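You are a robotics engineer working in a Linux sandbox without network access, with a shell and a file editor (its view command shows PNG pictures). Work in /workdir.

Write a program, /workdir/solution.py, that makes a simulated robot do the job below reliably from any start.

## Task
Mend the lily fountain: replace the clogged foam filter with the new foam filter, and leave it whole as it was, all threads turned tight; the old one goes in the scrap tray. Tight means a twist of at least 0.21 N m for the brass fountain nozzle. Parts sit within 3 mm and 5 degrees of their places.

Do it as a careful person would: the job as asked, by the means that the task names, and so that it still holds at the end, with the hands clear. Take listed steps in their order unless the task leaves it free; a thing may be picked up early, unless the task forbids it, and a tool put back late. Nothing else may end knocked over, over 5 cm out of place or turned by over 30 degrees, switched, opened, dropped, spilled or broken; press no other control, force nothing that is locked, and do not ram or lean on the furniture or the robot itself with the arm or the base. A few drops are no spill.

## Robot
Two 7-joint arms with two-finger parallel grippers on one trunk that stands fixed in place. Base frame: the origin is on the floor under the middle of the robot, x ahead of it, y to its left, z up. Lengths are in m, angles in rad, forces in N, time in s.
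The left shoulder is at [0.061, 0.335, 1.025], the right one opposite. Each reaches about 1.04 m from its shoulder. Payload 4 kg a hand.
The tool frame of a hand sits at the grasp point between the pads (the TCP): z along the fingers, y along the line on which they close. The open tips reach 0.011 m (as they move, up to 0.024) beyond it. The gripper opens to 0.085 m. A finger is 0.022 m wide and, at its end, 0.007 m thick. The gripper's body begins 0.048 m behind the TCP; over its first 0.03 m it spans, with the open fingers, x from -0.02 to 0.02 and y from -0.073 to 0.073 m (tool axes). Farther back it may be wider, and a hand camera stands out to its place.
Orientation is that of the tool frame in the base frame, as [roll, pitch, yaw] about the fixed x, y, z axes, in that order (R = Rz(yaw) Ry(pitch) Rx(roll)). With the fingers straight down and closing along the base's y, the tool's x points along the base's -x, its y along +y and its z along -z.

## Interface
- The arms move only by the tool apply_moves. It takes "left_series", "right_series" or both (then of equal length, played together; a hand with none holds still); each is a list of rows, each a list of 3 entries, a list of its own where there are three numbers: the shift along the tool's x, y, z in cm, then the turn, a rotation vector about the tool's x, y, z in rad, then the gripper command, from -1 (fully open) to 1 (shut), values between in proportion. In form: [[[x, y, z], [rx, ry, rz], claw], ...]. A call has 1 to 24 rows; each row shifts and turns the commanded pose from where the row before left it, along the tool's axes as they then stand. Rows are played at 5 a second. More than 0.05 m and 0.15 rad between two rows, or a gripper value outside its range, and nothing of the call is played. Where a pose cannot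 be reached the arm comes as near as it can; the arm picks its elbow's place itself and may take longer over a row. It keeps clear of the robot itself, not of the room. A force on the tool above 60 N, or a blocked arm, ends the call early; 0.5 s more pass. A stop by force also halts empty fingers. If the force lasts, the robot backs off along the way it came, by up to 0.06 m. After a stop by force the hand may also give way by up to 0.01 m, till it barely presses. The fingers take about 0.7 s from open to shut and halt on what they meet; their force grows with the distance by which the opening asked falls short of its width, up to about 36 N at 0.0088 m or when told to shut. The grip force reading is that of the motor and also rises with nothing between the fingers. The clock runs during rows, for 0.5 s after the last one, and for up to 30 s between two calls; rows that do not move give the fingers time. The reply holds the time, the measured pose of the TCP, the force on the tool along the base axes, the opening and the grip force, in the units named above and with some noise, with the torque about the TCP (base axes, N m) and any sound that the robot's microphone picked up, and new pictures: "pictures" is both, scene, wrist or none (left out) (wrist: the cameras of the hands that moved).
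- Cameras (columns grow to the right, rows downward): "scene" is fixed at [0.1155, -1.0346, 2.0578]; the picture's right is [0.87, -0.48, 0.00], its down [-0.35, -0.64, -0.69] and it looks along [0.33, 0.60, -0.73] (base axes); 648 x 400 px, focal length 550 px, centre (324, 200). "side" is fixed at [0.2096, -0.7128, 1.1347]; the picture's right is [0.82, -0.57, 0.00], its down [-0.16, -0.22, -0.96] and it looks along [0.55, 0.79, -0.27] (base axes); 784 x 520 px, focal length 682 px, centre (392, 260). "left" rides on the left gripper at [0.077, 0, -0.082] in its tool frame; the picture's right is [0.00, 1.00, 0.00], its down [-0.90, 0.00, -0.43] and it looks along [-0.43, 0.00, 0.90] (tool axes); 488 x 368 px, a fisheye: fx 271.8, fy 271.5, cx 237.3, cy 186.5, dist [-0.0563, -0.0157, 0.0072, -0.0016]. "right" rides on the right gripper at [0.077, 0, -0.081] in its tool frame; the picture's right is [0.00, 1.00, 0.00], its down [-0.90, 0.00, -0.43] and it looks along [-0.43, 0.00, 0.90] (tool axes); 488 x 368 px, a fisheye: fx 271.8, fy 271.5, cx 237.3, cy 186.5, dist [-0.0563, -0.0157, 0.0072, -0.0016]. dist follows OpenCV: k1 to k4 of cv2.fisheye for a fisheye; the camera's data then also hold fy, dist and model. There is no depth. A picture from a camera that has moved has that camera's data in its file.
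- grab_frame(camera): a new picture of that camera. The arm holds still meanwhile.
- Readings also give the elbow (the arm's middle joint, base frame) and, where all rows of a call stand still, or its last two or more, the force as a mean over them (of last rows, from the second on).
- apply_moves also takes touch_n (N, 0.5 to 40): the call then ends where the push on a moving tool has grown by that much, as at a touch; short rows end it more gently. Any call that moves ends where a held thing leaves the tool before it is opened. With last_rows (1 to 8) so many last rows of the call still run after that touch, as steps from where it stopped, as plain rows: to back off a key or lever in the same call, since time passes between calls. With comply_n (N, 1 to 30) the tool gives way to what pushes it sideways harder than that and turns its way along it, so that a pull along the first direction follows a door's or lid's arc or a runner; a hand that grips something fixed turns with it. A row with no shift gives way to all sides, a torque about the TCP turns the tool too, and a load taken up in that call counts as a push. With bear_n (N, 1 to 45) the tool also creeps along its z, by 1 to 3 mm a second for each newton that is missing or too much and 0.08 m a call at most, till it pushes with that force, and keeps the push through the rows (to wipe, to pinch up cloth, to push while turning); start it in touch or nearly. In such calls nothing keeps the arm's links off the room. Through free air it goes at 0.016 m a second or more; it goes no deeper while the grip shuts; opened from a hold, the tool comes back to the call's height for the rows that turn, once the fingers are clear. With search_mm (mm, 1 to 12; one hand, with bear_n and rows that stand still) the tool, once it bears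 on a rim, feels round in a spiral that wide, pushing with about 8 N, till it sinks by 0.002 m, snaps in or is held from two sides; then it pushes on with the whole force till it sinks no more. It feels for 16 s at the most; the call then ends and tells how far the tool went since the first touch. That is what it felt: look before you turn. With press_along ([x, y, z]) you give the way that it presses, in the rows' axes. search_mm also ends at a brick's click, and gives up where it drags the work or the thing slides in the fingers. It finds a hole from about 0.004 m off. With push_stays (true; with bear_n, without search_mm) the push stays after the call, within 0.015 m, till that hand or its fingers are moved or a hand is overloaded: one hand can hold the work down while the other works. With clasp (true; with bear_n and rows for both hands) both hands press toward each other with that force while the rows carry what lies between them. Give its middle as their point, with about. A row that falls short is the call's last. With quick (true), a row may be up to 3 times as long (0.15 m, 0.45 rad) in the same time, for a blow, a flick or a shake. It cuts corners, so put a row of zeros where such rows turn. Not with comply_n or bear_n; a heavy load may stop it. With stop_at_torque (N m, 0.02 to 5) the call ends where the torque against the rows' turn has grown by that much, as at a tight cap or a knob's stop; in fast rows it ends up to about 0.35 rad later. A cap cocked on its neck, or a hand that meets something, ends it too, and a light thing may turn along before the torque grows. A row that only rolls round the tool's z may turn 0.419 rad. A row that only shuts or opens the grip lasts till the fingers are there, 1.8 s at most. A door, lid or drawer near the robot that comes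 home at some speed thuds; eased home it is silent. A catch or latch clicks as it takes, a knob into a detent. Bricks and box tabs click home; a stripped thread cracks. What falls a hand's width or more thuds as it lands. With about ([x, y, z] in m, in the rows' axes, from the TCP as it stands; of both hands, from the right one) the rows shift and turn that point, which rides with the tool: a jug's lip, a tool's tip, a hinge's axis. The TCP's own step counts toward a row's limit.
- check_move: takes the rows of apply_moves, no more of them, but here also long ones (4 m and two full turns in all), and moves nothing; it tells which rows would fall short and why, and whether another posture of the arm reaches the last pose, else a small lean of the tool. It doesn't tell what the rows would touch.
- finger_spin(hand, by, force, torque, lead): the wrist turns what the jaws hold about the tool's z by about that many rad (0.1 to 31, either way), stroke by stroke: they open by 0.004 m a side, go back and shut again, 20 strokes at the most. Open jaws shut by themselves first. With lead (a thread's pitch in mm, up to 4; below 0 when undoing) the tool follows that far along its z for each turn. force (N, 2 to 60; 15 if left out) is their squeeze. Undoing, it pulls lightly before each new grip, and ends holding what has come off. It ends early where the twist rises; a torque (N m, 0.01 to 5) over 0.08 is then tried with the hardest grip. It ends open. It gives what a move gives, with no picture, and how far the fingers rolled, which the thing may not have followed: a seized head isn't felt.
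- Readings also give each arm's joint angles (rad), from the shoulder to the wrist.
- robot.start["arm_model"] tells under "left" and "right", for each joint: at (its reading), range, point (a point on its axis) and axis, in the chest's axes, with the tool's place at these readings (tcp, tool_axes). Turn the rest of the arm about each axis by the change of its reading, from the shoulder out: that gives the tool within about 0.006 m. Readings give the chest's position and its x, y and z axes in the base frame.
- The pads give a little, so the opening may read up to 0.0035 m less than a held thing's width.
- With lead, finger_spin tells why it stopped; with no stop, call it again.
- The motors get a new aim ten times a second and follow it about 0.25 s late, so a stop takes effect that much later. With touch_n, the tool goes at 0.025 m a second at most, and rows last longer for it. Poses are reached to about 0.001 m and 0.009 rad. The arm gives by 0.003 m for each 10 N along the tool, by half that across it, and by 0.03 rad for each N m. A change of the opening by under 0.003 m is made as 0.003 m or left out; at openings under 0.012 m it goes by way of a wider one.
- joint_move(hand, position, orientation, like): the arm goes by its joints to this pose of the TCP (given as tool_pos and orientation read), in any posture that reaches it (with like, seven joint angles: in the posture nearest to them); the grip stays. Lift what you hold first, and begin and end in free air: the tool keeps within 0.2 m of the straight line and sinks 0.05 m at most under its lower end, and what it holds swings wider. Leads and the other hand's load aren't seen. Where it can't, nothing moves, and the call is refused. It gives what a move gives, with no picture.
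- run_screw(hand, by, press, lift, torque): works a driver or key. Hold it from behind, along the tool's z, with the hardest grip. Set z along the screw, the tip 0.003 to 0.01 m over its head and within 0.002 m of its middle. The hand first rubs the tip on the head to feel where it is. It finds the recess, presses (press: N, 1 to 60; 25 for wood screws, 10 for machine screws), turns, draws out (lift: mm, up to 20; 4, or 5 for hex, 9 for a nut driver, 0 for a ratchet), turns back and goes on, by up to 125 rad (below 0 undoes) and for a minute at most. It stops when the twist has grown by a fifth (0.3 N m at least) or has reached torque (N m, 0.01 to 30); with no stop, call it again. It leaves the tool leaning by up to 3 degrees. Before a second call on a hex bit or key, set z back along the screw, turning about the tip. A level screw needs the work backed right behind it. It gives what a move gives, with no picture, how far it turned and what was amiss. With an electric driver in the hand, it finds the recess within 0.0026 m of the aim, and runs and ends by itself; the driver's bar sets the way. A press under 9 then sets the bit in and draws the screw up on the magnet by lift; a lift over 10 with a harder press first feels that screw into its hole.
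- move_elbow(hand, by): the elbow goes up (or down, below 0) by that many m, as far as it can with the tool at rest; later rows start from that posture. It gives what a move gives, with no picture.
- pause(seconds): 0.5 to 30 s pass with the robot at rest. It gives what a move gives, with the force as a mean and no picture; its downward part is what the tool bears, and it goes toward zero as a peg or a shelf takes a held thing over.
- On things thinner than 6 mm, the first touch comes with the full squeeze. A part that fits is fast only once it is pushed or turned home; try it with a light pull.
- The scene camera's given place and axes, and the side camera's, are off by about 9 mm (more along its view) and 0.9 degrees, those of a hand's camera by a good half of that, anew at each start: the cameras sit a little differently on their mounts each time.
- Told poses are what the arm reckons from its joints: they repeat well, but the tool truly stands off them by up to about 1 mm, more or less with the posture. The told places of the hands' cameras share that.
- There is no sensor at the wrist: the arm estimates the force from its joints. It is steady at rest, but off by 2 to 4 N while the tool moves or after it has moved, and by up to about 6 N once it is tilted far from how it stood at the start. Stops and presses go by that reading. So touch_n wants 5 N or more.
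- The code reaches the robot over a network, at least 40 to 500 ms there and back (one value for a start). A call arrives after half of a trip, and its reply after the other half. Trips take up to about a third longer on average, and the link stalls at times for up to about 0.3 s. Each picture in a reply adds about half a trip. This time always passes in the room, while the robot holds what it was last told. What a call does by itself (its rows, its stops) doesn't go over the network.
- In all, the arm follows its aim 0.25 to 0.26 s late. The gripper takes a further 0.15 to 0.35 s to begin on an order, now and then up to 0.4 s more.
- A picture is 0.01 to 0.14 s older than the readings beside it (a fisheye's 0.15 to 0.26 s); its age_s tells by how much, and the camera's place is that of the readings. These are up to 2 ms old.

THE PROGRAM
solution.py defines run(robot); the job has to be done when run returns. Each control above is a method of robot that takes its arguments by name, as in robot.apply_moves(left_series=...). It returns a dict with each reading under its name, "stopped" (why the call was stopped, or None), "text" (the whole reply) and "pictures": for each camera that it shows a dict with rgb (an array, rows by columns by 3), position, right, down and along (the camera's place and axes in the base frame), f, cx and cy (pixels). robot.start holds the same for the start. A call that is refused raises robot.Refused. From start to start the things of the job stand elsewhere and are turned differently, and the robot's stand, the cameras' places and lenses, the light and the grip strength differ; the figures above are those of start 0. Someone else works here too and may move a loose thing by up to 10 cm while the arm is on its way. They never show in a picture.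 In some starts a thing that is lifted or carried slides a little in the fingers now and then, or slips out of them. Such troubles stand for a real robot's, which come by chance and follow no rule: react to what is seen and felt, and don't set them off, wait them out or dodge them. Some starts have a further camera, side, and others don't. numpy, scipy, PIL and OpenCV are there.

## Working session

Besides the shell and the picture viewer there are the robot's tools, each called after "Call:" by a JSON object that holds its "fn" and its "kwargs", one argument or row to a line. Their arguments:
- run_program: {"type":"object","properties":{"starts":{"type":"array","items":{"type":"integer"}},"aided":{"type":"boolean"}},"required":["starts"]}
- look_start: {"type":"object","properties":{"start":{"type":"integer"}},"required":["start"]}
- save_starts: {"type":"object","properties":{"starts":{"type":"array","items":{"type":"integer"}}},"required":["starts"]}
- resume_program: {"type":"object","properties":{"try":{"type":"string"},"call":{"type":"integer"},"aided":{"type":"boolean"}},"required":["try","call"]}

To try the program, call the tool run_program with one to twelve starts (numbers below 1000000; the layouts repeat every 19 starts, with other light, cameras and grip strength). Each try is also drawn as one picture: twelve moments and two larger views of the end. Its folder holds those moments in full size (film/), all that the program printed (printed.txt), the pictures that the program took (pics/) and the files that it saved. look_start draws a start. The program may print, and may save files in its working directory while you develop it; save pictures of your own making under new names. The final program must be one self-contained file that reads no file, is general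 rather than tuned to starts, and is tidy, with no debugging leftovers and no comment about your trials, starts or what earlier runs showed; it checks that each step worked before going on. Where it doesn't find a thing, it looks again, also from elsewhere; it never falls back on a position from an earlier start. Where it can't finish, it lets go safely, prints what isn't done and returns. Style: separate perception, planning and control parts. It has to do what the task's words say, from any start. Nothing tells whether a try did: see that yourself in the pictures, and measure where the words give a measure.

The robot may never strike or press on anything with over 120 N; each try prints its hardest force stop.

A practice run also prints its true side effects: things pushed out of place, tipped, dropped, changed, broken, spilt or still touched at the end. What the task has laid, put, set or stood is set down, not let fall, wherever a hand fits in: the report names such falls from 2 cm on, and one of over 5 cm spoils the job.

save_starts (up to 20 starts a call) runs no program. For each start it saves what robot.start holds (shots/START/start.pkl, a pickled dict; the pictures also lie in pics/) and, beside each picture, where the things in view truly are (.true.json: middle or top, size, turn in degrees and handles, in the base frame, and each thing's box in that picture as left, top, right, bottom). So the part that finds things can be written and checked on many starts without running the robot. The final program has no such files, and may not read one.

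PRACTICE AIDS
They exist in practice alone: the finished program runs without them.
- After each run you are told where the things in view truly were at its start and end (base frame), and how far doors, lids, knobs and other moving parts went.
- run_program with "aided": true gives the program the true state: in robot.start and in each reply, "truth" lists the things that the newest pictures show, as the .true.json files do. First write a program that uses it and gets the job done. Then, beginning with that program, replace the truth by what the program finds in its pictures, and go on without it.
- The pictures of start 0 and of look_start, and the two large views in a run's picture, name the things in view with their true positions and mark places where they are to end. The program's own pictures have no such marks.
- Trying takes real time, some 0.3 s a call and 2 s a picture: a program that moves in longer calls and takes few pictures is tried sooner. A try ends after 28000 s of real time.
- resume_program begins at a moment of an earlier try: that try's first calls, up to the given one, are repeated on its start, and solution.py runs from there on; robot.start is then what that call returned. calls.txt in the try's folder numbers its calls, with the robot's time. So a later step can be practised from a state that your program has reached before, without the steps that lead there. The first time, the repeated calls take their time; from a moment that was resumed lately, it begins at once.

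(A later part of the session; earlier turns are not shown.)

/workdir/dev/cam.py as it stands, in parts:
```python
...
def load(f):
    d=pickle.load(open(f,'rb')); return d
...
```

```bash
cd /workdir; cat > /tmp/q.py <<'E'
import pickle,glob,re,sys
for run in sys.argv[1:]:
    out=[]
    for f in sorted(glob.glob(f'/workdir/runs/{run}/snap_*')):
        d=pickle.load(open(f,'rb')); t={x['name']:x for x in d['truth'] or []}
        s=t.get('small lily dish'); n=t.get('brass fountain nozzle')
        if s and s['centre'][2]>0.87: out.append(f"{f.split('snap_')[1][:14]}:{s['yaw']:.0f}/{n and round(n['centre'][2]*1000,1)}")
    print(run,*out[-22:])
E
python3 /tmp/q.py 039_start6 039_start9 039_start394; L=runs/039_start6/log.txt; n=$(grep -n "slide_on" $L | tail -1 | cut -d: -f1); sed -n "$((n-6)),\$p" $L | grep -v "fit in" | sed 's/ q \[[^]]*\]//' | cut -c1-150 | head -90
```

```text
039_start6 011_check_load:-90/916.0 012_check_load:-77/818.0 013_refit_left:-77/757.0 014_reach_over:-77/757.0 015_check_load:-77/757.0 016_check_load:-77/757.0 078_check_load:-90/757.0 079_reach_over:-89/757.0 080_refit_left:-89/757.0 081_refit_left:-89/757.0 082_check_load:-89/771.0 083_check_load:-89/933.0 084_nozzle_ris:-89/920.0 085_nozzle_ris:-89/920.0 086_nozzle_ris:-89/919.0 087_nozzle_ris:-89/919.0 088_nozzle_ris:-89/918.0 089_nozzle_ris:-89/918.0 090_nozzle_ris:-89/916.0 091_nozzle_ris:-89/916.0 092_nozzle_ris:-98/916.0 093_nozzle_ris:-98/916.0
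039_start9 014_reach_over:-71/757.0 015_check_load:-71/757.0 016_check_load:-71/757.0 063_check_load:-68/757.0 064_reach_over:-68/757.0 065_reach_over:-72/757.0 066_refit_left:-72/757.0 067_refit_left:-72/757.0 068_check_load:-72/772.0 069_check_load:-72/933.0 070_nozzle_ris:-71/920.0 071_nozzle_ris:-71/920.0 072_nozzle_ris:-72/919.0 073_nozzle_ris:-72/919.0 074_nozzle_ris:-72/918.0 075_nozzle_ris:-72/918.0 076_nozzle_ris:-72/917.0 077_nozzle_ris:-72/917.0 078_nozzle_ris:-72/916.0 079_nozzle_ris:-72/916.0 080_nozzle_ris:-72/916.0 081_nozzle_ris:-72/916.0
039_start394 012_check_load:-109/817.0 013_refit_left:-109/757.0 014_reach_over:-109/757.0 015_check_load:-109/757.0 016_check_load:-109/757.0 085_check_load:-115/757.0 086_reach_over:-115/757.0 087_reach_over:-109/757.0 088_refit_left:-109/757.0 089_refit_left:-109/757.0 090_check_load:-109/772.0 091_check_load:-109/933.0 092_nozzle_ris:-109/920.0 093_nozzle_ris:-109/920.0 094_nozzle_ris:-109/919.0 095_nozzle_ris:-109/919.0 096_nozzle_ris:-109/918.0 097_nozzle_ris:-109/918.0 098_nozzle_ris:-109/917.0 099_nozzle_ris:-109/917.0 100_nozzle_ris:-109/916.0 101_nozzle_ris:-109/916.0
  =check_load pump cover held [39.3 -0.4 49.5] tilt 0.75 err [ 1.4 -0.3 -1.4] lean 0/1
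  =fountain_stayed True [ 1.3 -0.7 -2. ]
#319 523s creep>follow 1 12 [0.7149, 0.1041, 0.9778] F [-1.6, -1.1, -2.5] w 0.0315 36.0 
#320 527s lower>shift 24 6 [0.7152, 0.1041, 0.9165] F [-0.5, 0.4, -0.6] w 0.0315 35.8 stopped in row 14 : the force on the tool changed by as much as 
#321 539s slide_on>feel_for_hole 4 6 4 [0.7149, 0.1042, 0.8363] F [1.4, 0.2, 0.5] w 0.0315 36.0 
#322 541s lower>shift 5 8 [0.7149, 0.1038, 0.8175] F [-1.9, 1.1, 6.0] w 0.0315 36.1 
#323 543s let_go>grip 1 [0.7149, 0.1037, 0.8175] F [-0.5, -1.0, 1.0] w 0.0413 0.1 
#324 544s put_on>shift 3 [0.7143, 0.1039, 0.8749] F [-0.5, -0.4, -2.3] w 0.0413 0.0 
#325 545s reach_over_pipe>grip 1 [0.7145, 0.104, 0.875] F [-0.5, -0.4, -2.2] w 0.0539 0.1 
#326 547s travel>follow 6 [0.7153, 0.1031, 0.8771] F [-1.2, 0.1, 0.7] w 0.0539 0.0 
   snap 69 reach_over_pipe
  =fountain_stayed True [ 1.3 -0.7 -2. ]
  =step STEP call 328 hold None stack ['new f', 'pump '] loose {'nozzl': [580.0, 179.0, 738.0], 'small': [736.0, -80.0, 738.0], 'large': [740.0, 420.0
#329 550s pick_up>grip 1 [0.7156, 0.1035, 0.8768] F [-0.6, 0.3, -0.6] w 0.05 0.1 
#330 554s travel>follow 18 [0.7368, 0.4182, 0.8433] F [-2.7, -2.8, 0.3] w 0.05 0.1 
   snap 70 refit
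  =record large dish [740.5 419.9 738.4] err [ 0.5  0.9 -1.3] lean 0/0
  =still_there large dish True err [ 0.5  0.9 -1.2] lean 0/0
#333 557s creep>follow 3 12 [0.7364, 0.4172, 0.8117] F [-2.6, -0.3, 0.6] w 0.05 0.0 
#334 559s lower>shift 8 7 [0.7369, 0.4178, 0.7825] F [-1.0, -0.6, 2.1] w 0.05 0.1 
   snap 71 refit
  =record large dish [740.6 420.2 738.6] err [ 0.6  1.2 -1.1] lean 0/0
  =still_there large dish True err [ 0.6  1.2 -1.2] lean 0/0
#337 562s close_on>grip 1 [0.7368, 0.4177, 0.7824] F [-1.8, -0.5, 1.5] w 0.0276 36.6 
#338 563s pick_up>shift 2 [0.7367, 0.4173, 0.7979] F [-2.8, 0.1, -3.0] w 0.0276 36.9 
   snap 72 check_load
  =check_load large dish held [27.  -0.4 35.2] tilt 0.75 err [ 1.3  0.4 -1.5] lean 0/0
  =step STEP call 340 hold large dish stack ['new f', 'pump '] loose {'nozzl': [580.0, 179.0, 738.0], 'small': [736.0, -80.0, 738.0], 'clogg': [611.0,
#341 570s travel>follow 23 [0.717, 0.1045, 0.9589] F [-2.3, -0.2, -0.9] w 0.0276 36.7 
   snap 73 check_load
  =check_load large dish held [26.7 -0.3 35.2] tilt 0.75 err [ 1.6  0.1 -1.9] lean 0/0
  =fountain_stayed True [ 1.3 -0.7 -2. ]
#344 572s creep>follow 1 12 [0.7164, 0.1034, 0.9586] F [-1.2, -0.3, -1.0] w 0.0276 36.8 
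#345 573s creep>follow 1 12 [0.7163, 0.1042, 0.9585] F [-1.4, -2.0, -1.8] w 0.0276 36.8 
#346 574s creep>follow 1 12 [0.7156, 0.1046, 0.9582] F [-0.2, -2.1, -1.5] w 0.0276 37.4 
#347 575s creep>follow 1 12 [0.7162, 0.104, 0.9592] F [-1.8, -1.0, -1.7] w 0.0276 36.9 
#348 575s creep>follow 1 12 [0.7163, 0.104, 0.9589] F [-1.8, -1.0, -1.8] w 0.0276 37.1 
#349 580s lower>shift 22 6 [0.7159, 0.1038, 0.8566] F [-2.0, -0.5, 3.5] w 0.0276 36.8 
#350 582s let_go>grip 1 [0.7159, 0.1038, 0.8565] F [-1.4, -0.5, -0.3] w 0.0364 0.0 
#351 584s put_on>shift 4 [0.7155, 0.104, 0.9131] F [-0.9, 0.1, -0.8] w 0.0364 0.1 
#352 585s reach_over_pipe>grip 1 [0.7158, 0.1042, 0.9131] F [-1.0, -0.5, -0.5] w 0.0504 0.1 
#353 586s travel>follow 4 [0.7145, 0.1039, 0.9163] F [-1.8, -0.4, 0.3] w 0.0508 0.1 
   snap 74 reach_over_pipe
  =fountain_stayed True [ 1.3 -0.7 -2. ]
  =step STEP call 355 hold None stack ['new f', 'pump ', 'large'] loose {'nozzl': [580.0, 179.0, 738.0], 'small': [736.0, -80.0, 738.0], 'clogg': [611
#356 591s travel>follow 13 [0.7317, -0.0802, 0.8392] F [-1.8, -0.3, -1.1] w 0.0504 0.0 
   snap 75 refit
  =record small dish [735.7 -80.4 738.8] err [ 1.7 -0.4 -1.3] lean 0/0
  =still_there small dish True err [ 1.7 -0.4 -1.6] lean 0/0
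#359 594s creep>follow 3 12 [0.7306, -0.0802, 0.8076] F [-1.6, -0.8, 0.2] w 0.0504 0.0 
#360 596s lower>shift 8 7 [0.7302, -0.0801, 0.7779] F [-0.6, -0.5, -1.4] w 0.0504 0.0 
   snap 76 refit
  =record small dish [736.4 -80.4 738.6] err [ 2.4 -0.4 -1.5] lean 0/0
  =still_there small dish True err [ 2.4 -0.4 -1.6] lean 0/0
#363 599s close_on>grip 1 [0.7306, -0.0799, 0.7787] F [-1.1, -0.6, -1.0] w 0.0276 36.6 
#364 600s pick_up>shift 2 [0.7304, -0.08, 0.7933] F [-0.8, -0.6, -3.3] w 0.0276 36.7 
   snap 77 check_load
  =check_load small dish held [22.2 -0.2 35.1] tilt 0.74 err [ 3.7 -0.8 -2. ] lean 1/0
  =step STEP call 366 hold small dish stack ['new f', 'pump ', 'large'] loose {'nozzl': [580.0, 179.0, 738.0], 'clogg': [611.0, -103.0, 738.0]}
#367 607s travel>follow 21 [0.7147, 0.1061, 0.9533] F [-0.8, -1.0, -1.9] w 0.0276 36.6 
   snap 78 check_load
  =check_load small dish held [22.2 -0.3 34.5] tilt 0.73 err [ 2.6 -0.3 -1.9] lean 1/1
  =fountain_stayed True [ 1.3 -0.7 -2. ]
#370 609s creep>follow 1 12 [0.7154, 0.1051, 0.9542] F [-0.1, -1.7, -2.3] w 0.0276 36.5 
#371 612s lower>shift 12 6 [0.7153, 0.1054, 0.8975] F [-2.9, -1.4, 0.9] w 0.0276 36.5 stopped in row 12 : the force on the tool changed by as much as 
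#372 613s let_go>grip 1 [0.7163, 0.1058, 0.8976] F [-2.2, -0.8, 0.0] w 0.0374 0.1 
#373 615s put_on>shift 4 [0.7157, 0.1059, 0.9573] F [-0.9, -0.8, -1.6] w 0.0374 0.1 
#374 616s reach_over_pipe>grip 1 [0.7161, 0.1058, 0.9578] F [-1.2, -1.5, -1.6] w 0.0504 0.0 
#375 617s travel>follow 3 [0.7158, 0.104, 0.9572] F [-1.3, -0.8, -1.8] w 0.0504 0.1 
   snap 79 reach_over_pipe
  =fountain_stayed True [ 1.3 -0.7 -2. ]
  =step STEP call 377 hold None stack ['new f', 'pump ', 'large', 'small'] loose {'nozzl': [580.0, 179.0, 738.0], 'clogg': [611.0, -103.0, 738.0]}
#378 619s pick_up>grip 1 [0.7156, 0.1036, 0.9573] F [-1.4, -0.6, -2.3] w 0.0504 0.1 
#379 623s travel>follow 14 [0.5798, 0.1796, 0.8232] F [1.2, 0.3, 0.1] w 0.0504 0.0 
   snap 80 refit
  =record nozzle [579.4 178.  738.5] err [ 0.4 -1.  -1.5] lean 0/0
  =still_there nozzle True err [ 0.4 -1.  -1.5] lean 0/0
#382 626s creep>follow 3 12 [0.5787, 0.1779, 0.7929] F [0.6, 0.3, 0.0] w 0.0504 0.1 
#383 628s lower>shift 8 7 [0.5791, 0.1777, 0.7628] F [0.2, 1.0, 1.1] w 0.0504 0.0 
   snap 81 refit
  =record nozzle [579.1 178.1 738.9] err [ 0.1 -0.9 -1.1] lean 0/0
  =still_there nozzle True err [ 0.1 -0.9 -1.5] lean 0/0
#386 631s close_on>grip 1 [0.5794, 0.1776, 0.7639] F [1.0, -0.1, 2.9] w 0.0276 36.8 
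#387 632s pick_up>shift 2 [0.5788, 0.1785, 0.7781] F [0.6, 0.5, -3.0] w 0.0276 36.7 
   snap 82 check_load
  =check_load nozzle held [ 0.5 -0.2 24.3] tilt 0.02 err [-0.2 -0.9 -0.5] lean 1/0
  =step STEP call 389 hold nozzle stack ['new f', 'pump ', 'large', 'small'] loose {'clogg': [611.0, -103.0, 738.0]}
#390 638s travel>follow 18 [0.7204, 0.1042, 0.9394] F [-1.2, 0.6, -1.8] w 0.0276 37.0 
   snap 83 check_load
  =check_load nozzle held [ 0.6 -0.3 24.9] tilt 0.04 err [ 0.8 -0.6 -1.4] lean 2/1
```

```bash
cd /workdir; ls; wc -l src/*.py; cat mk.sh; cat dev/drops.json; cat dev/ed.py
```

```text
cand_035.py
cand_038.py
dev
good_021.py
good_038.py
good_final.py
lg.sh
mk.sh
pics
runs
shots
solution.py
src
src_v1
start0
   87 src/00_head.py
  130 src/01_models.py
  307 src/02_perception.py
  172 src/02b_table.py
  412 src/03_planning.py
  420 src/04_control.py
  391 src/05_job.py
 1919 total
#!/bin/bash
# mk.sh [extra dev files...]: builds solution.py from src (plus dev-only additions)
cd /workdir; cat src/0*.py "$@" > solution.py; python3 -c "import ast;ast.parse(open('solution.py').read())" && wc -l solution.py; python3 -m pyflakes solution.py 2>/dev/null | head
{"0":{"part":"nozzle","row":2},"1":{"part":"nozzle","row":4},"3":{"part":"nozzle","row":6},"15":{"part":"nozzle","row":1},"13":{"part":"pump","row":1},"14":{"part":"pump","row":3},"5":{"part":"small","row":3},"11":{"part":"large","row":3}}
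def rep(f,a,b,n=1):
    p='/workdir/src/'+f; s=open(p).read(); assert s.count(a)>=1,(f,a[:60]); assert n!=1 or s.count(a)==1,('multi',a[:60]); open(p,'w').write(s.replace(a,b))
def repdef(f,name,new):
    import re
    p='/workdir/src/'+f; L=open(p).read().split('\n')
    i=[k for k,l in enumerate(L) if re.match(r'\s*def '+name+r'\(',l)]; assert len(i)==1,(name,i); i=i[0]; ind=len(L[i])-len(L[i].lstrip()); j=i+1
    while j<len(L) and (not L[j].strip() or len(L[j])-len(L[j].lstrip())>ind): j+=1
    while not L[j-1].strip(): j-=1
    L[i:j]=new.strip('\n').split('\n') if new.strip() else []; open(p,'w').write('\n'.join(L))
M,P,T,PL,C,J='01_models.py','02_perception.py','02b_table.py','03_planning.py','04_control.py','05_job.py'
```

```bash
cd /workdir; cat src/05_job.py
```

```text
class Mender(Worker):
    """The job itself: one step at a time, chosen from how things stand."""

    def __init__(self, robot):
        super().__init__(robot)
        self.whole_views = []       # of the fountain before it is taken apart
        self.slots_noted = False    # whether the cover's home tells where its slots were
        self.tight = False
        self.in_doubt = False       # whether a step has failed since the table was last looked over

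    @property
    def azimuth(self):
        return outward(self.site.foot) + USUAL_SWING

    def survey(self):
        """Finds the fountain, the free table, the tray and the new filter, and calibrates the camera."""
        for shift in ((0, 0, 0), (0.06, 0.05, -0.03), (0, -0.05, 0.05)):
            views = self.overview(np.array(shift))
            foot = find_fountain(views)
            if foot is None:
                continue
            poses = {part: fit_lobes(views, part.shape, Pose(foot + part.seat * UP), 0.005)[0] for part in FOUND[2:]}
            foot, poses, _ = self.calibrate(views, foot, poses)
            close = []
            for back, height, swing, tilt in ((0.09, 0.27, 0.3, 0.3), (0.07, 0.25, 1.7, 0.15), (0.02, 0.25, 0.45, 0.6)):
                self.arm.follow([Hand(foot - back * heading(outward(foot)) + height * UP, outward(foot) + swing, tilt)])
                close.append(self.look())
            foot, poses, support = self.calibrate(views + close, foot, poses)
            bare = bare_table(views, foot)
            if support > 0.5 and bare.any():
                break
        else:
            raise Failure("the fountain and its table aren't to be seen")
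        homes = {part: Pose(part.seat * UP, poses[part].R if part in poses else np.eye(3)) for part in (NEW, *FOUND)}
        self.site = site = Site(foot, homes, bare, find_tray(views, tray_places(bare, foot)))
        self.whole_views = views + close
        if site.tray is not None:
            site.explain(site.tray.p, TRAY_RADIUS)
        found = [pose for pose, support in find_part(views, NEW, site.table, site.credit()) if support > 0.5]
        site.record(NEW, found[0] if found else None)

    # The nozzle's thread

    def reach_over_pipe(self, part):
        """Brings the open hand over the top part and makes sure that the fountain is where it was."""
        self.arm.grip(part.opening)
        lowest = SMALL if part is NOZZLE else part
        while True:
            self.travel(pipe_grip(self.site, lowest).moved(HOVER))
            view = self.look()
            if self.fountain_stayed(view):
                return view

    def on_nozzle(self, rise=0.0, azimuth=None):
        return gripping(NOZZLE, self.site.seat(NOZZLE).moved(rise * UP), self.arm.hand.azimuth if azimuth is None else azimuth)

    def surround_nozzle(self):
        """Sets the open fingers round the nozzle. Returns the view from above."""
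        view = self.reach_over_pipe(NOZZLE)
        self.arm.creep(self.on_nozzle(0.002, self.azimuth))
        return view

    def centre_on_nozzle(self):
        """Views from all sides, with the fingers round the nozzle, tell exactly where its axis is."""
        site, arm = self.site, self.arm
        views = [self.surround_nozzle()]
        for reading in (-1.8, 0.4, WOUND):
            arm.wind(reading)
            views.append(self.look())
        views, self.whole_views = self.whole_views + views, []
        foot, poses, support = self.calibrate(views, site.foot, {part: site.home(part) for part in FOUND[2:]})
        if support < 0.5:
            raise Failure("the fountain doesn't look as it should")
        site.foot = foot
        arm.settle(self.on_nozzle())

    def nozzle_rise(self):
        """Looks at the nozzle between the open fingers from two sides, which winds the wrist back, and centres on it.

        Returns how far it is above its seat, or None if it isn't there.
        """
        site, views = self.site, []
        for reading in (0.4, -WOUND):
            self.arm.wind(reading)
            views.append(self.look())
        seat = site.seat(NOZZLE)
        pose, support = fit(views, NOZZLE.shape, seat, (0.002, 0.002, 0.005), spans=(20, 10, 5, 3))
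        if support < 0.3:
            return None
        site.foot = site.foot + flat(pose.p - seat.p)
        return pose.p[2] - seat.p[2]

    def unscrew(self):
        """Turns the nozzle back stroke by stroke till a light pull lifts it, and takes it off the pipe."""
        site, arm = self.site, self.arm
        self.centre_on_nozzle()
        self.tight = False
        for stroke in range(10):
            self.close_on(NOZZLE, site.seat(NOZZLE).moved((arm.pose.p[2] - self.on_nozzle().p[2]) * UP))
            if stroke == 0:
                self.note_home(NOZZLE)
            arm.wind(-WOUND, lead=THREAD_PITCH)
            low = arm.pose.p[2]
            if arm.lift(low + 0.006, 7, 0.002) and arm.lift(self.clear_height(), 12):
                site.stack.pop()
                return
            arm.shift((low - arm.pose.p[2]) * UP)
            self.let_go()
            arm.wind(WOUND)
            arm.settle(self.on_nozzle(min(0.001 * (stroke + 1), 0.004)))
        self.leave_nozzle()
        raise Failure("the nozzle doesn't come off")

    def screw_tight(self):
        """Turns the nozzle down its thread till the twist rises, and proves that it is home and tight."""
        arm = self.arm
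        if not arm.is_at(self.on_nozzle(), 0.012, 0.2):
            self.surround_nozzle()
        arm.creep(self.on_nozzle(0.004))
        for _ in range(12):
            arm.grip(NOZZLE.width + 0.01)
            rise = self.nozzle_rise()
            if rise is None:
                break
            arm.settle(self.on_nozzle(min(max(rise, 0.0), 0.005)))
            arm.grip(0.0)
            if arm.wind(WOUND, lead=THREAD_PITCH, stop_at_torque=0.25) and self.holds_twist():
                rise = self.nozzle_rise()
                self.tight = rise is not None and rise < 0.0015
                break
        self.leave_nozzle()
        if rise is None:
            self.site.lose(NOZZLE)
        elif not self.tight:
            self.unscrew()
            raise Failure("the nozzle doesn't screw home")

    def holds_twist(self):
        """Turns on slowly with the hardest grip, and has the wrist try the twist. Ends with open fingers."""
        arm = self.arm
        arm.grip(NOZZLE.width + 0.01)
        arm.wind(0.0)
        arm.settle(self.on_nozzle())
        arm.grip(0.0)
        arm.roll(0.4, step=0.05)
        stopped = arm.spin(by=1.5, force=20, torque=0.27, lead=THREAD_PITCH * 1000)
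        arm.grip(NOZZLE.opening)
        return TWISTED in stopped

    def leave_nozzle(self):
        arm = self.arm
        arm.grip(NOZZLE.opening)
        arm.roll(arm.hand.azimuth - self.azimuth)
        arm.follow([gripping(SMALL, self.site.seat(SMALL), self.azimuth).moved(HOVER)], step=0.012)

    # The parts that slide on the pipe

    def note_home(self, part):
        """Remembers where a part just gripped is seen to sit, as the aim for putting it back."""
        site = self.site
        pose = self.check_load().tool @ self.held
        if norm(pose.p - site.seat(part).p) < 0.003 and pose.lean < 0.06:
            site.homes[part] = Pose(pose.p - site.foot, site.homes[part].R)

    def check_seated(self, part):
        """Makes sure from over the pipe that this part is the top one and sits on its seat. Returns its pose."""
        view, seat = self.reach_over_pipe(part), self.site.seat(part)
        pose, support = fit_lobes([view], part.shape, seat, (0, 0.001, 0.01), 0, rot(self.arm.hand.azimuth * UP), (24, 12, 6, 3))
        if support < 0.25 or abs(pose.p[2] - seat.p[2]) > 0.003:
            self.site.lose(part)
            raise Failure(f"the {part.name} doesn't sit right")
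        return fit_slots(view, pose) if part is COVER else pose

    def slide_off(self, part):
        site = self.site
        pose = self.check_seated(part)
        if part is COVER and not self.slots_noted:
            site.homes[part].R, self.slots_noted = pose.R, True
        self.arm.settle(pipe_grip(site, part))
        site.stack.pop()
        self.close_on(part, site.seat(part))
        if not part.soft:    # the basin's wall hides a filter from the camera
            self.note_home(part)
        self.lift_off_pipe()
        self.check_load()

    def over_pipe(self):
        """The hand that holds its part just over the pipe's tip, turned as the part was before."""
        aim = self.site.home(self.part).moved((PIPE_TOP + 0.005 - self.part.seat) * UP)
        tilt = upright_tilt(self.held)
        if abs(tilt - self.part.tilt) < 0.05:
            tilt = self.part.tilt
        hand = Hand(np.zeros(3), self.azimuth, tilt)
        hand = replace(hand, azimuth=hand.azimuth + self.site.turn_home(self.part, hand.pose @ self.held))
        return hand.moved(aim.p - (hand.pose @ self.held).p)

    def line_up(self):
        """Holds the part over the pipe's tip. Returns False if it has slid too far in the fingers to go on."""
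        while True:
            self.travel(self.over_pipe())
            view = self.check_load()
            if not fit_for_pipe(self.part, self.held):
                return False
            if self.fountain_stayed(self.look_past_load(view)):
                self.arm.settle(self.over_pipe())
                return True

    def slide_on(self):
        """Threads the held part onto the pipe, lowers it to its seat and lets go."""
        arm, part = self.arm, self.part
        top = self.over_pipe().p[2]
        seated = top - (PIPE_TOP + 0.005 - part.seat)
        if part.soft:
            self.push_filter_home(seated)
        else:
            slack = 0.0065 if part is NOZZLE else 0.003
            for force in (6, 8, 8, 8):
                arm.lower(seated - 0.003, force, 0.005)
                if arm.pose.p[2] < seated + slack:
                    break
                arm.feel_for_hole()
            if arm.pose.p[2] > seated + slack:
                arm.shift((top - arm.pose.p[2]) * UP)
                raise Failure(f"the {part.name} doesn't go onto the pipe")
        self.let_go()
        self.site.stack.append(part)

    def push_filter_home(self, height):
        """The core widens the squeezed foam, which can feel like a slip; the picture afterwards tells."""
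        for force in (6, 10, 14):
            try:
                self.arm.lower(height - 0.002, force, 0.005)
            except Lost:
                if self.arm.pose.p[2] > height + CORE_TOP:
                    raise
            if self.arm.pose.p[2] < height + 0.001:
                break

    def square_up(self, part, pose):
        """Turns the top part back if it has spun on the pipe; raised a little, so that it drags nothing along."""
        site, arm = self.site, self.arm
        for _ in range(2):
            turn = site.turn_home(part, pose)
            if abs(turn) < 0.045:
                return
            hand, raised = pipe_grip(site, part), site.seat(part).moved(0.002 * UP)
            arm.settle(hand)
            arm.grip(part.squeeze)
            arm.follow([gripping(part, raised, hand.azimuth + turn * share) for share in np.linspace(0, 1, 5)])
            arm.shift(-0.002 * UP)
            arm.grip(part.width + 0.009)
            arm.shift(HOVER)
            pose = self.check_seated(part)

    def put_on(self):
        part = self.part
        if not self.line_up():
            return
        self.slide_on()
        if part is not NOZZLE:
            self.arm.shift(HOVER)
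            self.square_up(part, self.check_seated(part))

    # The old filter

    def scrap(self):
        """Sets the held filter in the tray; on the table instead, for a steeper grip, if the hand doesn't get in."""
        site = self.site
        self.locate_tray()
        self.check_load()
        tilt, relief = resting_tilt(OLD, self.held), site.relief(0.0)
        hands = (placing(OLD, self.held, site.tray.p + TRAY_FLOOR * UP, azimuth, tilt) for azimuth in swings(site.tray.p))
        hand = next((hand for hand in hands if workable(hand, relief, hand_points(OLD.width))), None)
        if hand is None:
            self.park()
        else:
            self.set_down(hand)
            self.locate_tray()

    # Choosing what to do next

    def take_off_top(self):
        part = self.site.stack[-1]
        self.unscrew() if part is NOZZLE else self.slide_off(part)

    def fetch(self, part):
        hand = rescue_grip(self.site, part)[1] if part is OLD else working_grip(self.site, part)
        if hand is not None:
            self.pick_up(part, hand)
        elif not self.rescue(part):
            raise Failure(f"the {part.name} can't be reached")

    def recover(self, astray):
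        """Looks for the parts that are lost and stands up those that lie askew. What can't be got at may be under the top part."""
        site = self.site
        if any(self.search(part) if site.loose[part] is None else self.rescue(part) for part in astray):
            return
        trouble = f"the {astray[0].name} can't be {'found' if site.loose[astray[0]] is None else 'reached'}"
        if site.stack and any(site.from_pipe(part) < BASIN.radius + 0.03 for part in astray):
            self.take_off_top()
        for part in astray:
            site.lose(part)    # to be seen anew
        if not self.part:
            raise Failure(trouble)

    def wanted(self):
        """The part that has to be moved next, once those that have to come off are off. None when all is done."""
        stack = self.site.stack
        if not self.site.in_tray(OLD):
            return OLD
        return MENDED[len(stack)] if len(stack) < len(MENDED) else None

    def step(self):
        """Does the next thing that is due. Returns False when nothing is."""
        site = self.site
        astray = [part for part in WAYS if part in site.loose and not site.stands(part) and not (part is OLD and site.in_tray(part))]
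        in_order = tuple(site.stack) == MENDED[:len(site.stack)]
        if self.in_doubt:
            self.in_doubt = False
            self.take_stock()
        elif self.part is OLD:
            self.scrap()
        elif self.part:
            due = in_order and not astray and self.part is self.wanted()
            self.put_on() if due and fit_for_pipe(self.part, self.held) else self.park()
        elif astray:
            self.recover(astray)
        elif not in_order:
            self.take_off_top()
        elif self.wanted():
            self.fetch(self.wanted())
        elif not self.tight:
            self.screw_tight()
        else:
            return False
        return True

    def book_loss(self):
        part, self.part, self.held = self.part, None, None
        if part:
            print(f"The {part.name} has slipped out of the fingers.")
            self.site.lose(part)
            self.site.last[part] = self.arm.pose.p
        self.arm.grip((part or NOZZLE).opening)

    def mend(self):
        self.arm.move_other_aside()
        if not np.allclose(self.arm.joints, READY_JOINTS, atol=1.5):
            self.arm.unwind()
        self.survey()
        failures = 0
        for _ in range(90):
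            try:
                if not self.step():
                    return
            except Lost:
                self.book_loss()
            except Failure as failure:
                failures += 1
                if failures > 5:
                    raise
                print(f"Trying again: {failure}.")
                self.in_doubt = True
        raise Failure("the job takes too many steps")

    def undone(self):
        """What is left of the job, in words."""
        if not self.site:
            return ["the filter isn't changed"]
        left = [] if self.site.in_tray(OLD) else ["the clogged filter isn't in the scrap tray"]
        left += [f"the {part.name} isn't on the fountain" for part in MENDED if part not in self.site.stack]
        return left if self.tight else [*left, "the nozzle isn't screwed tight"]

    def withdraw(self):
        """Sets down whatever is still held and takes the hand out of the way."""
        if self.part:
            self.park()
        if self.site:
            self.travel(READY)


def run(robot):
    mender = Mender(robot)
    for task, name in ((mender.mend, "The work"), (mender.withdraw, "Withdrawing the hand")):
        try:
            task()
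        except (Failure, Lost, robot.Refused) as trouble:
            print(f"{name} had to stop: {trouble}.")
    left = mender.undone()
    print(f"Not done: {'; '.join(left)}." if left else "The fountain is mended and the clogged filter is in the scrap tray.")
```

```bash
cd /workdir; cat src/04_control.py
```

```text
# ------------------------------------------------------------------------------------ control

READY = Hand(np.array([0.46, 0.12, 1.09]), 0.0, 0.1)
READY_JOINTS = [0.1, 0.4, -0.5, 1.35, 0.2, 1.4, 2.5]
RIGHT_HAND_ASIDE = np.array([0.30, -0.45, 1.12])
OVERVIEWS = [Hand(p, outward(p) + swing, 0.15) for p, swing in
             ((np.array([0.50, 0.36, 1.08]), 0.2), (np.array([0.49, 0.12, 1.09]), 0.45), (np.array([0.45, -0.12, 1.08]), 0.7))]
WOUND = 2.7    # how far the last joint is turned either way in a stroke on the thread
MOST_ROWS = 24
SLIPPED, TWISTED = "left the tool", "rose to the torque"    # how the robot words these two stops


def rows_between(start, goal, claw, step):
    """Rows for apply_moves that lead straight from one pose to another."""
    turn = rotvec(start.R.T @ goal.R)
    count = max(1, math.ceil(max(norm(goal.p - start.p) / step, norm(turn) / 0.13)))
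    return [[((start.R @ rot(turn * k / count)).T @ (goal.p - start.p) * 100 / count).tolist(), (turn / count).tolist(), claw]
            for k in range(count)]


def tool_pose(reading, side):
    return Pose(np.array(reading[side + "_tool_pos"]), Rotation.from_euler("xyz", reading[side + "_orientation"]).as_matrix())


class Arm:
    """The left arm. Moves return why they were stopped, if they were, and raise Lost if the held part slips out."""

    def __init__(self, robot):
        self.robot, self.reading, self.claw = robot, robot.start, -1.0

    @property
    def pose(self):
        return tool_pose(self.reading, "left")

    @property
    def opening(self):
        return self.reading["left_gripper_width"]

    @property
    def feels_load(self):
        return self.reading["left_grip_force"] > 0.7 and self.opening > 0.004

    @property
    def joints(self):
        return self.reading["left_joint angles"]

    @property
    def hand(self):
        pose, joints = self.pose, self.joints
        wound = outward(pose.p) + 2.6 - joints[6] - joints[4] * math.cos(joints[5])
        azimuth = wound + wrap(bearing(pose.R[:, 1]) - math.pi / 2 - wound)
        return Hand(pose.p, azimuth, math.atan2(pose.R[:, 2] @ heading(azimuth), -pose.R[2, 2]))

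    def note(self, reply):
        self.reading, stopped = reply, reply["stopped"] or ""
        if SLIPPED in stopped and not self.feels_load:
            raise Lost("the part has left the fingers")
        return stopped

    def play(self, rows, **options):
        for first in range(0, len(rows), MOST_ROWS):
            stopped = self.note(self.robot.apply_moves(left_series=rows[first:first + MOST_ROWS], **options))
            if stopped:
                return stopped
        return ""

    def wait(self, seconds):
        self.note(self.robot.pause(seconds=seconds))

    def follow(self, hands, step=0.035, **options):
        poses = [self.pose] + [hand.pose for hand in hands]
        return self.play([row for a, b in zip(poses, poses[1:]) for row in rows_between(a, b, self.claw, step)], **options)

    def shift(self, vector, step=0.02, **options):
        return self.play(rows_between(self.pose, self.pose.moved(vector), self.claw, step), **options)

    def is_at(self, hand, distance=0.006, angle=0.05):
        return norm(self.pose.p - hand.p) < distance and norm(rotvec(self.pose.R.T @ hand.pose.R)) < angle

    def creep(self, hand):
        """Goes to a pose close to things; it draws back up from an unforeseen touch."""
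        if self.follow([hand], step=0.015, touch_n=12):
            self.shift(HOVER)
            raise Failure("something is in the way of the hand")

    def settle(self, hand):
        """Goes to a pose close by and works off what the arm falls short of it."""
        for _ in range(5):
            if self.is_at(hand, 0.0006, 0.008):
                break
            self.creep(self.hand.toward(hand, 0.8) if self.is_at(hand, 0.002) else hand)
        if not self.is_at(hand, 0.003):
            raise Failure("the hand doesn't get to its place")

    def lower(self, height, force, step=0.004):
        """Goes straight down to this height of the TCP, or to a touch before it."""
        return self.shift((height - self.pose.p[2]) * UP, step, touch_n=force)

    def lift(self, height, force, step=0.004):
        """Goes straight up to this height of the TCP. Returns False where something holds it back."""
        self.shift((height - self.pose.p[2]) * UP, step, touch_n=force)
        return self.pose.p[2] > height - 0.002

    def feel_for_hole(self):
        self.play([[[0, 0, 0], [0, 0, 0], self.claw]] * 4, bear_n=6, search_mm=4, press_along=(self.pose.R.T @ -UP).tolist())

    def grip(self, opening):
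        claw = float(np.clip(1 - 2 * opening / FULL_OPENING, -1, 1))
        if claw != self.claw:
            self.claw = claw
            self.play([[[0, 0, 0], [0, 0, 0], claw]])

    def roll(self, angle, lead=0.0, step=0.41, **options):
        """Turns about the tool's z and follows a thread of this lead."""
        count = max(1, math.ceil(abs(angle) / step))
        return self.play([[[0, 0, 100 * lead * angle / count / (2 * math.pi)], [0, 0, angle / count], self.claw]] * count, **options)

    def wind(self, reading, **options):
        return self.roll(reading - self.joints[6], **options)

    def spin(self, **options):
        self.claw = None    # finger_spin works the fingers by itself
        return self.note(self.robot.finger_spin(hand="left", **options))

    def unwind(self):
        """Draws the hand up and back, and brings the arm into its usual posture from there.

        The higher the elbow and the nearer the hand, the less the hand swings out on that way.
        """
        hand = self.hand
        self.follow([hand.moved(max(min(READY.p[2], ceiling(hand)) - hand.p[2], 0.0) * UP)])
        orientation = Rotation.from_matrix(READY.pose.R).as_euler("xyz").tolist()
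        for reach, turn in ((0.45, 0.0), (0.38, 0.0), (0.33, 0.0), (0.40, 0.4)):
            self.follow([replace(hand, p=flat(SHOULDER) + reach * heading(outward(hand.p) + turn) + READY.p[2] * UP)])
            with suppress(self.robot.Refused):
                self.note(self.robot.move_elbow(hand="left", by=0.1))
            with suppress(self.robot.Refused):
                self.note(self.robot.joint_move(hand="left", position=READY.p.tolist(), orientation=orientation, like=READY_JOINTS))
                return
        raise Failure("the arm doesn't get back into its usual posture")

    def move_other_aside(self):
        pose = tool_pose(self.reading, "right")
        self.note(self.robot.apply_moves(right_series=rows_between(pose, Pose(RIGHT_HAND_ASIDE, pose.R), -1.0, 0.045)))


class Worker:
    """Looks at things, carries them and sets them down, and keeps the site up to date."""

    def __init__(self, robot):
        self.robot, self.arm = robot, Arm(robot)
        self.mount, self.white, self.site = np.zeros(6), None, None
        self.part = self.held = None    # the part in the fingers and its pose in the tool frame
        self.bias = None                # where the camera sees the held part, from where it is
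        self.inspected = None           # the part that has been seen from all round since the last grip
        self.found_anew = False         # whether the last check of the fountain's place had to look from high up

    # Moving about

    def body(self):
        return loaded_points(self.part, self.held) if self.part else hand_points(round(self.arm.opening, 3))

    def travel(self, goal):
        """Goes to a pose over whatever is in the way; by way of the usual posture if the joints run out."""
        arm = self.arm
        for _ in range(3):
            way = route(self.site, arm.hand, goal, self.body(), 0.015 if self.part else 0.025)
            stopped = arm.follow(straightened(way), step=0.02 if self.part else 0.03) if way else ""
            if way and arm.is_at(goal):
                return
            if self.part and SLIPPED in stopped:
                self.check_load()
                continue
            arm.unwind()
            if "force" in stopped:
                raise Failure("the hand has met something on its way")
        raise Failure("the arm doesn't reach its goal")

    # Looking

    def look(self):
        self.arm.wait(0.5)
        picture = self.robot.grab_frame(camera="left")["pictures"]["left"]
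        if self.white is None:
            self.white = table_white(picture["rgb"])
        return View(picture, self.arm.pose, self.arm.opening, self.white, self.mount)

    def look_past_load(self, view=None):
        view = view or self.look()
        if self.part:
            view.hide((view.tool @ self.held).apply(self.part.shape.points))
        return view

    def look_at(self, target, distance, sights):
        views = []
        for sight in sights:
            hand = viewpoint(self.site, target, distance, sight, self.body())
            if hand is not None:
                self.travel(hand)
                views.append(self.look_past_load())
        return views

    def overview(self, shift=np.zeros(3)):
        views = []
        for hand in OVERVIEWS:
            if self.site:
                self.travel(hand.moved(shift))
            else:
                self.arm.follow([hand.moved(shift)], step=0.045)
            views.append(self.look_past_load())
        return views

    def calibrate(self, views, foot, poses):
        for _ in range(2):
            self.mount, foot, poses, support = calibrate(views, self.mount, foot, poses)
            for view in views:
                view.remount(self.mount)
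        return foot, poses, support

    def take_stock(self):
        """Looks over the table again: follows the fountain and books the parts that have moved as lost."""
        site, views = self.site, self.overview()
        foot = find_basin(views, site.foot, 0.12)
        if foot is None:
            raise Failure("the fountain isn't to be seen")
        if norm(foot - site.foot) > 0.0025:
            site.foot = foot
        for part in [part for part in site.loose if site.stands(part)]:
            if fit(views, part.shape, site.loose[part], (0.004, 0.004, 0))[1] < 0.25:
                site.lose(part)

    def fountain_stayed(self, view):
        """Checks the fountain's place in a close view. In doubt it is found anew from high up, which the next check trusts."""
        pose, support = fit([view], BASIN, Pose(self.site.foot), (0.005, 0.005, 0.001))
        stayed = self.found_anew or support > 0.2 and norm(flat(pose.p - self.site.foot)) < 0.003
        if not stayed:
            self.take_stock()
        self.found_anew = not stayed
        return stayed

    def locate_tray(self):
        """Finds the tray from close by; from high up first, if it isn't where it was last seen."""
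        site = self.site
        points = grid_points(site.table)
        for attempt in range(3):
            if site.tray is None or attempt:
                views = self.overview()
                if site.tray is None or attempt > 1:
                    places = tray_places(bare_table(views, site.foot), site.foot)
                else:
                    places = points[distances(site.tray.p) < 0.13][::3]
                site.tray = find_tray(views, places) or site.tray
            if site.tray is not None:
                tray = find_tray(self.look_at(site.tray.p, 0.27, [STRAIGHT_ON]), points[distances(site.tray.p) < 0.03])
                if tray is not None and norm(tray.p - site.tray.p) < 0.015:
                    site.tray = tray
                    site.explain(tray.p, TRAY_RADIUS)
                    return
        raise Failure("the scrap tray isn't to be seen")

    def inspect(self, part, guess):
        """Looks at a loose part from all round. Returns its pose, or None if it isn't there."""
        site, middle = self.site, guess.on_axis(part.shape.height / 2)
        views = self.look_at(middle, 0.17 + 2 * part.shape.radius, ALL_ROUND)
        found = find_part(views, part, site.table, site.credit(middle), [guess]) if len(views) > 1 else []
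        return next((pose for pose, support in found if support > 0.4), None)

    def search(self, part):
        """Looks for a lost part all over the table, into the fountain and round its last place. Returns whether it was found."""
        site = self.site
        targets = [None, site.foot + 0.06 * UP]
        if site.from_pipe(part) > BASIN.radius:
            targets.append(flat(site.last[part]) + site.table * UP)
        for target in targets:
            views = self.overview() if target is None else self.look_at(target, 0.25, ALL_ROUND)
            for guess, support in find_part(views, part, site.table, site.credit())[:2]:
                pose = self.inspect(part, guess) if support > 0.18 else None
                if pose is not None:
                    site.record(part, pose)
                    self.inspected = part
                    return True
        return False

    def refit(self, part, pose, shift, lean):
        """Fits a part anew from where the hand is. Returns its pose, or None if it isn't seen near the given one."""
        view = self.look()
        view.relief = self.site.relief(0.0, part)
        pose, support = fit_lobes([view], part.shape, pose, shift, lean, trust=0.12)
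        return pose if support > 0.35 else None

    def still_there(self, part):
        """Looks at a loose part once more. One that has just been inspected may be hard to see from here, and is trusted."""
        site = self.site
        limits = ((0.01, 0.01, 0.0005), 0) if site.stands(part) else ((0.004, 0.004, 0.0005), (0.03, 0.03, 0.1))
        pose = self.refit(part, site.loose[part], *limits)
        if pose is not None:
            site.record(part, pose)
        elif part != self.inspected:
            site.lose(part)
        return site.loose.get(part) is not None

    def check_load(self):
        """Makes sure that the part is still held and sees how it lies in the fingers now. Returns the view.

        How far off squashed foam is can't be told from its size; only changes from the first look count.
        """
        view, part = self.look(), self.part
        expected = self.held @ self.bias if self.bias else self.held
        shape = part.shape.squashed(self.arm.opening + 0.001) if part.soft else part.shape
        seen, support = fit_held(view, part, shape, expected)
        if not self.arm.feels_load and (support < 0.5 or norm(seen.p - expected.p) > 0.005):
            raise Lost("the part isn't in the fingers")
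        if support > 0.3:
            self.bias = self.bias or self.held.inverse() @ seen
            self.held = seen @ self.bias.inverse()
        return view

    # Taking and setting down

    def close_on(self, part, pose):
        """Shuts the fingers on a part and takes it off the site's books."""
        self.part, self.inspected = part, None
        self.bias = None if part.soft else Pose(np.zeros(3))
        self.site.loose.pop(part, None)
        self.arm.grip(part.squeeze)
        self.held = held_by(self.arm.hand, part, pose)

    def clear_height(self):
        """The height of the TCP at which the held part is just off the pipe."""
        lowest = (self.arm.pose @ self.held).apply(self.part.shape.points)[:, 2].min()
        return self.arm.pose.p[2] + self.site.table + PIPE_TOP + 0.008 - lowest

    def lift_off_pipe(self):
        arm, part = self.arm, self.part
        low, clear = arm.pose.p[2], self.clear_height()
        if not any(arm.lift(clear, force, 0.005) for force in (12, 20)):
            arm.lower(low, 12)
            self.site.record(part, self.let_go())
            raise Failure(f"the {part.name} sticks on the pipe")

    def let_go(self):
        """Opens the fingers a little. Returns the pose in which the part was left."""
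        pose, width = self.arm.pose @ self.held, max(self.arm.opening, self.part.width)
        self.site.last[self.part] = pose.p
        self.part = self.held = None
        self.arm.grip(width + 0.009)
        return pose

    def pick_up(self, part, hand):
        """Takes a loose part in the planned grip. Returns False if it has moved too far for that."""
        site, arm = self.site, self.arm
        planned = site.loose[part]
        arm.grip(part.opening)
        self.travel(hand.moved(HOVER))
        for above in (True, False):
            if not self.still_there(part) or norm(site.loose[part].p - planned.p) > 0.008:
                arm.shift((hand.p + HOVER - arm.pose.p)[2] * UP)
                return False
            aim = hand.moved(flat(site.loose[part].on_axis(part.hold) - planned.on_axis(part.hold)))
            if above:
                arm.creep(aim.moved(HOVER / 2))
                arm.lower(aim.p[2], 7)
                if arm.pose.p[2] > aim.p[2] + 0.008:
                    arm.shift(HOVER)
                    site.lose(part)
                    raise Failure(f"the fingers don't get round the {part.name}")
            elif norm(flat(aim.p - arm.pose.p)) > 0.001:
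                arm.shift(flat(aim.p - arm.pose.p), 0.003)
        self.close_on(part, site.loose[part])
        if not arm.feels_load:
            self.let_go()
            arm.shift(HOVER)
            site.lose(part)
            raise Failure(f"the fingers have missed the {part.name}")
        if site.from_pipe(part) < part.shape.radius:
            self.lift_off_pipe()
        else:
            arm.shift(0.015 * UP, 0.008)
        self.check_load()
        return True

    def set_down(self, hand):
        """Rests the held part where this hand would, lets go and sees that it stays."""
        site, arm, part = self.site, self.arm, self.part
        planned = hand.pose @ self.held
        spot = flat(planned.on_axis(part.shape.height / 2)) + hand.pose.apply(self.body())[:, 2].min() * UP
        self.travel(hand.moved(HOVER))
        self.check_load()
        tilt = resting_tilt(part, self.held)
        level = planned.lean < 0.3 and abs(tilt - hand.tilt) < 0.4
        hand = placing(part, self.held, spot, hand.azimuth, tilt if level else hand.tilt)
        arm.creep(hand.moved(0.01 * UP))
        for force in (5, 8):
            arm.lower(hand.p[2] - (0.0015 if part.soft else 0.004), force, 0.003)
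            if arm.pose.p[2] < hand.p[2] + 0.004:
                break
        early = max(arm.pose.p[2] - hand.p[2], 0.0)    # by as much as the part has slid down unseen
        if early > 0.012:
            arm.shift(HOVER)
            raise Failure(f"something is in the way of the {part.name}")
        pose = self.let_go().moved(-early * UP)
        arm.shift(HOVER)
        site.record(part, self.refit(part, pose, (0.004, 0.004, 0.001), 0.05))

    def park(self):
        """Sets the held part on the table; with the fingers straight down if there is no room for a better way."""
        for tilt in (resting_tilt(self.part, self.held), 0.0):
            hand = resting_place(self.site, self.part, self.held, self.arm.hand, tilt)
            if hand is not None:
                return self.set_down(hand)
        raise Failure(f"there is no room for the {self.part.name}")

    def rescue(self, part):
        """Takes a part as it lies and sets it down better. Returns False if the hand can't get at it."""
        way, hand = rescue_grip(self.site, part)
        if hand is not None and self.pick_up(way, hand):
            self.park()
        return hand is not None
```

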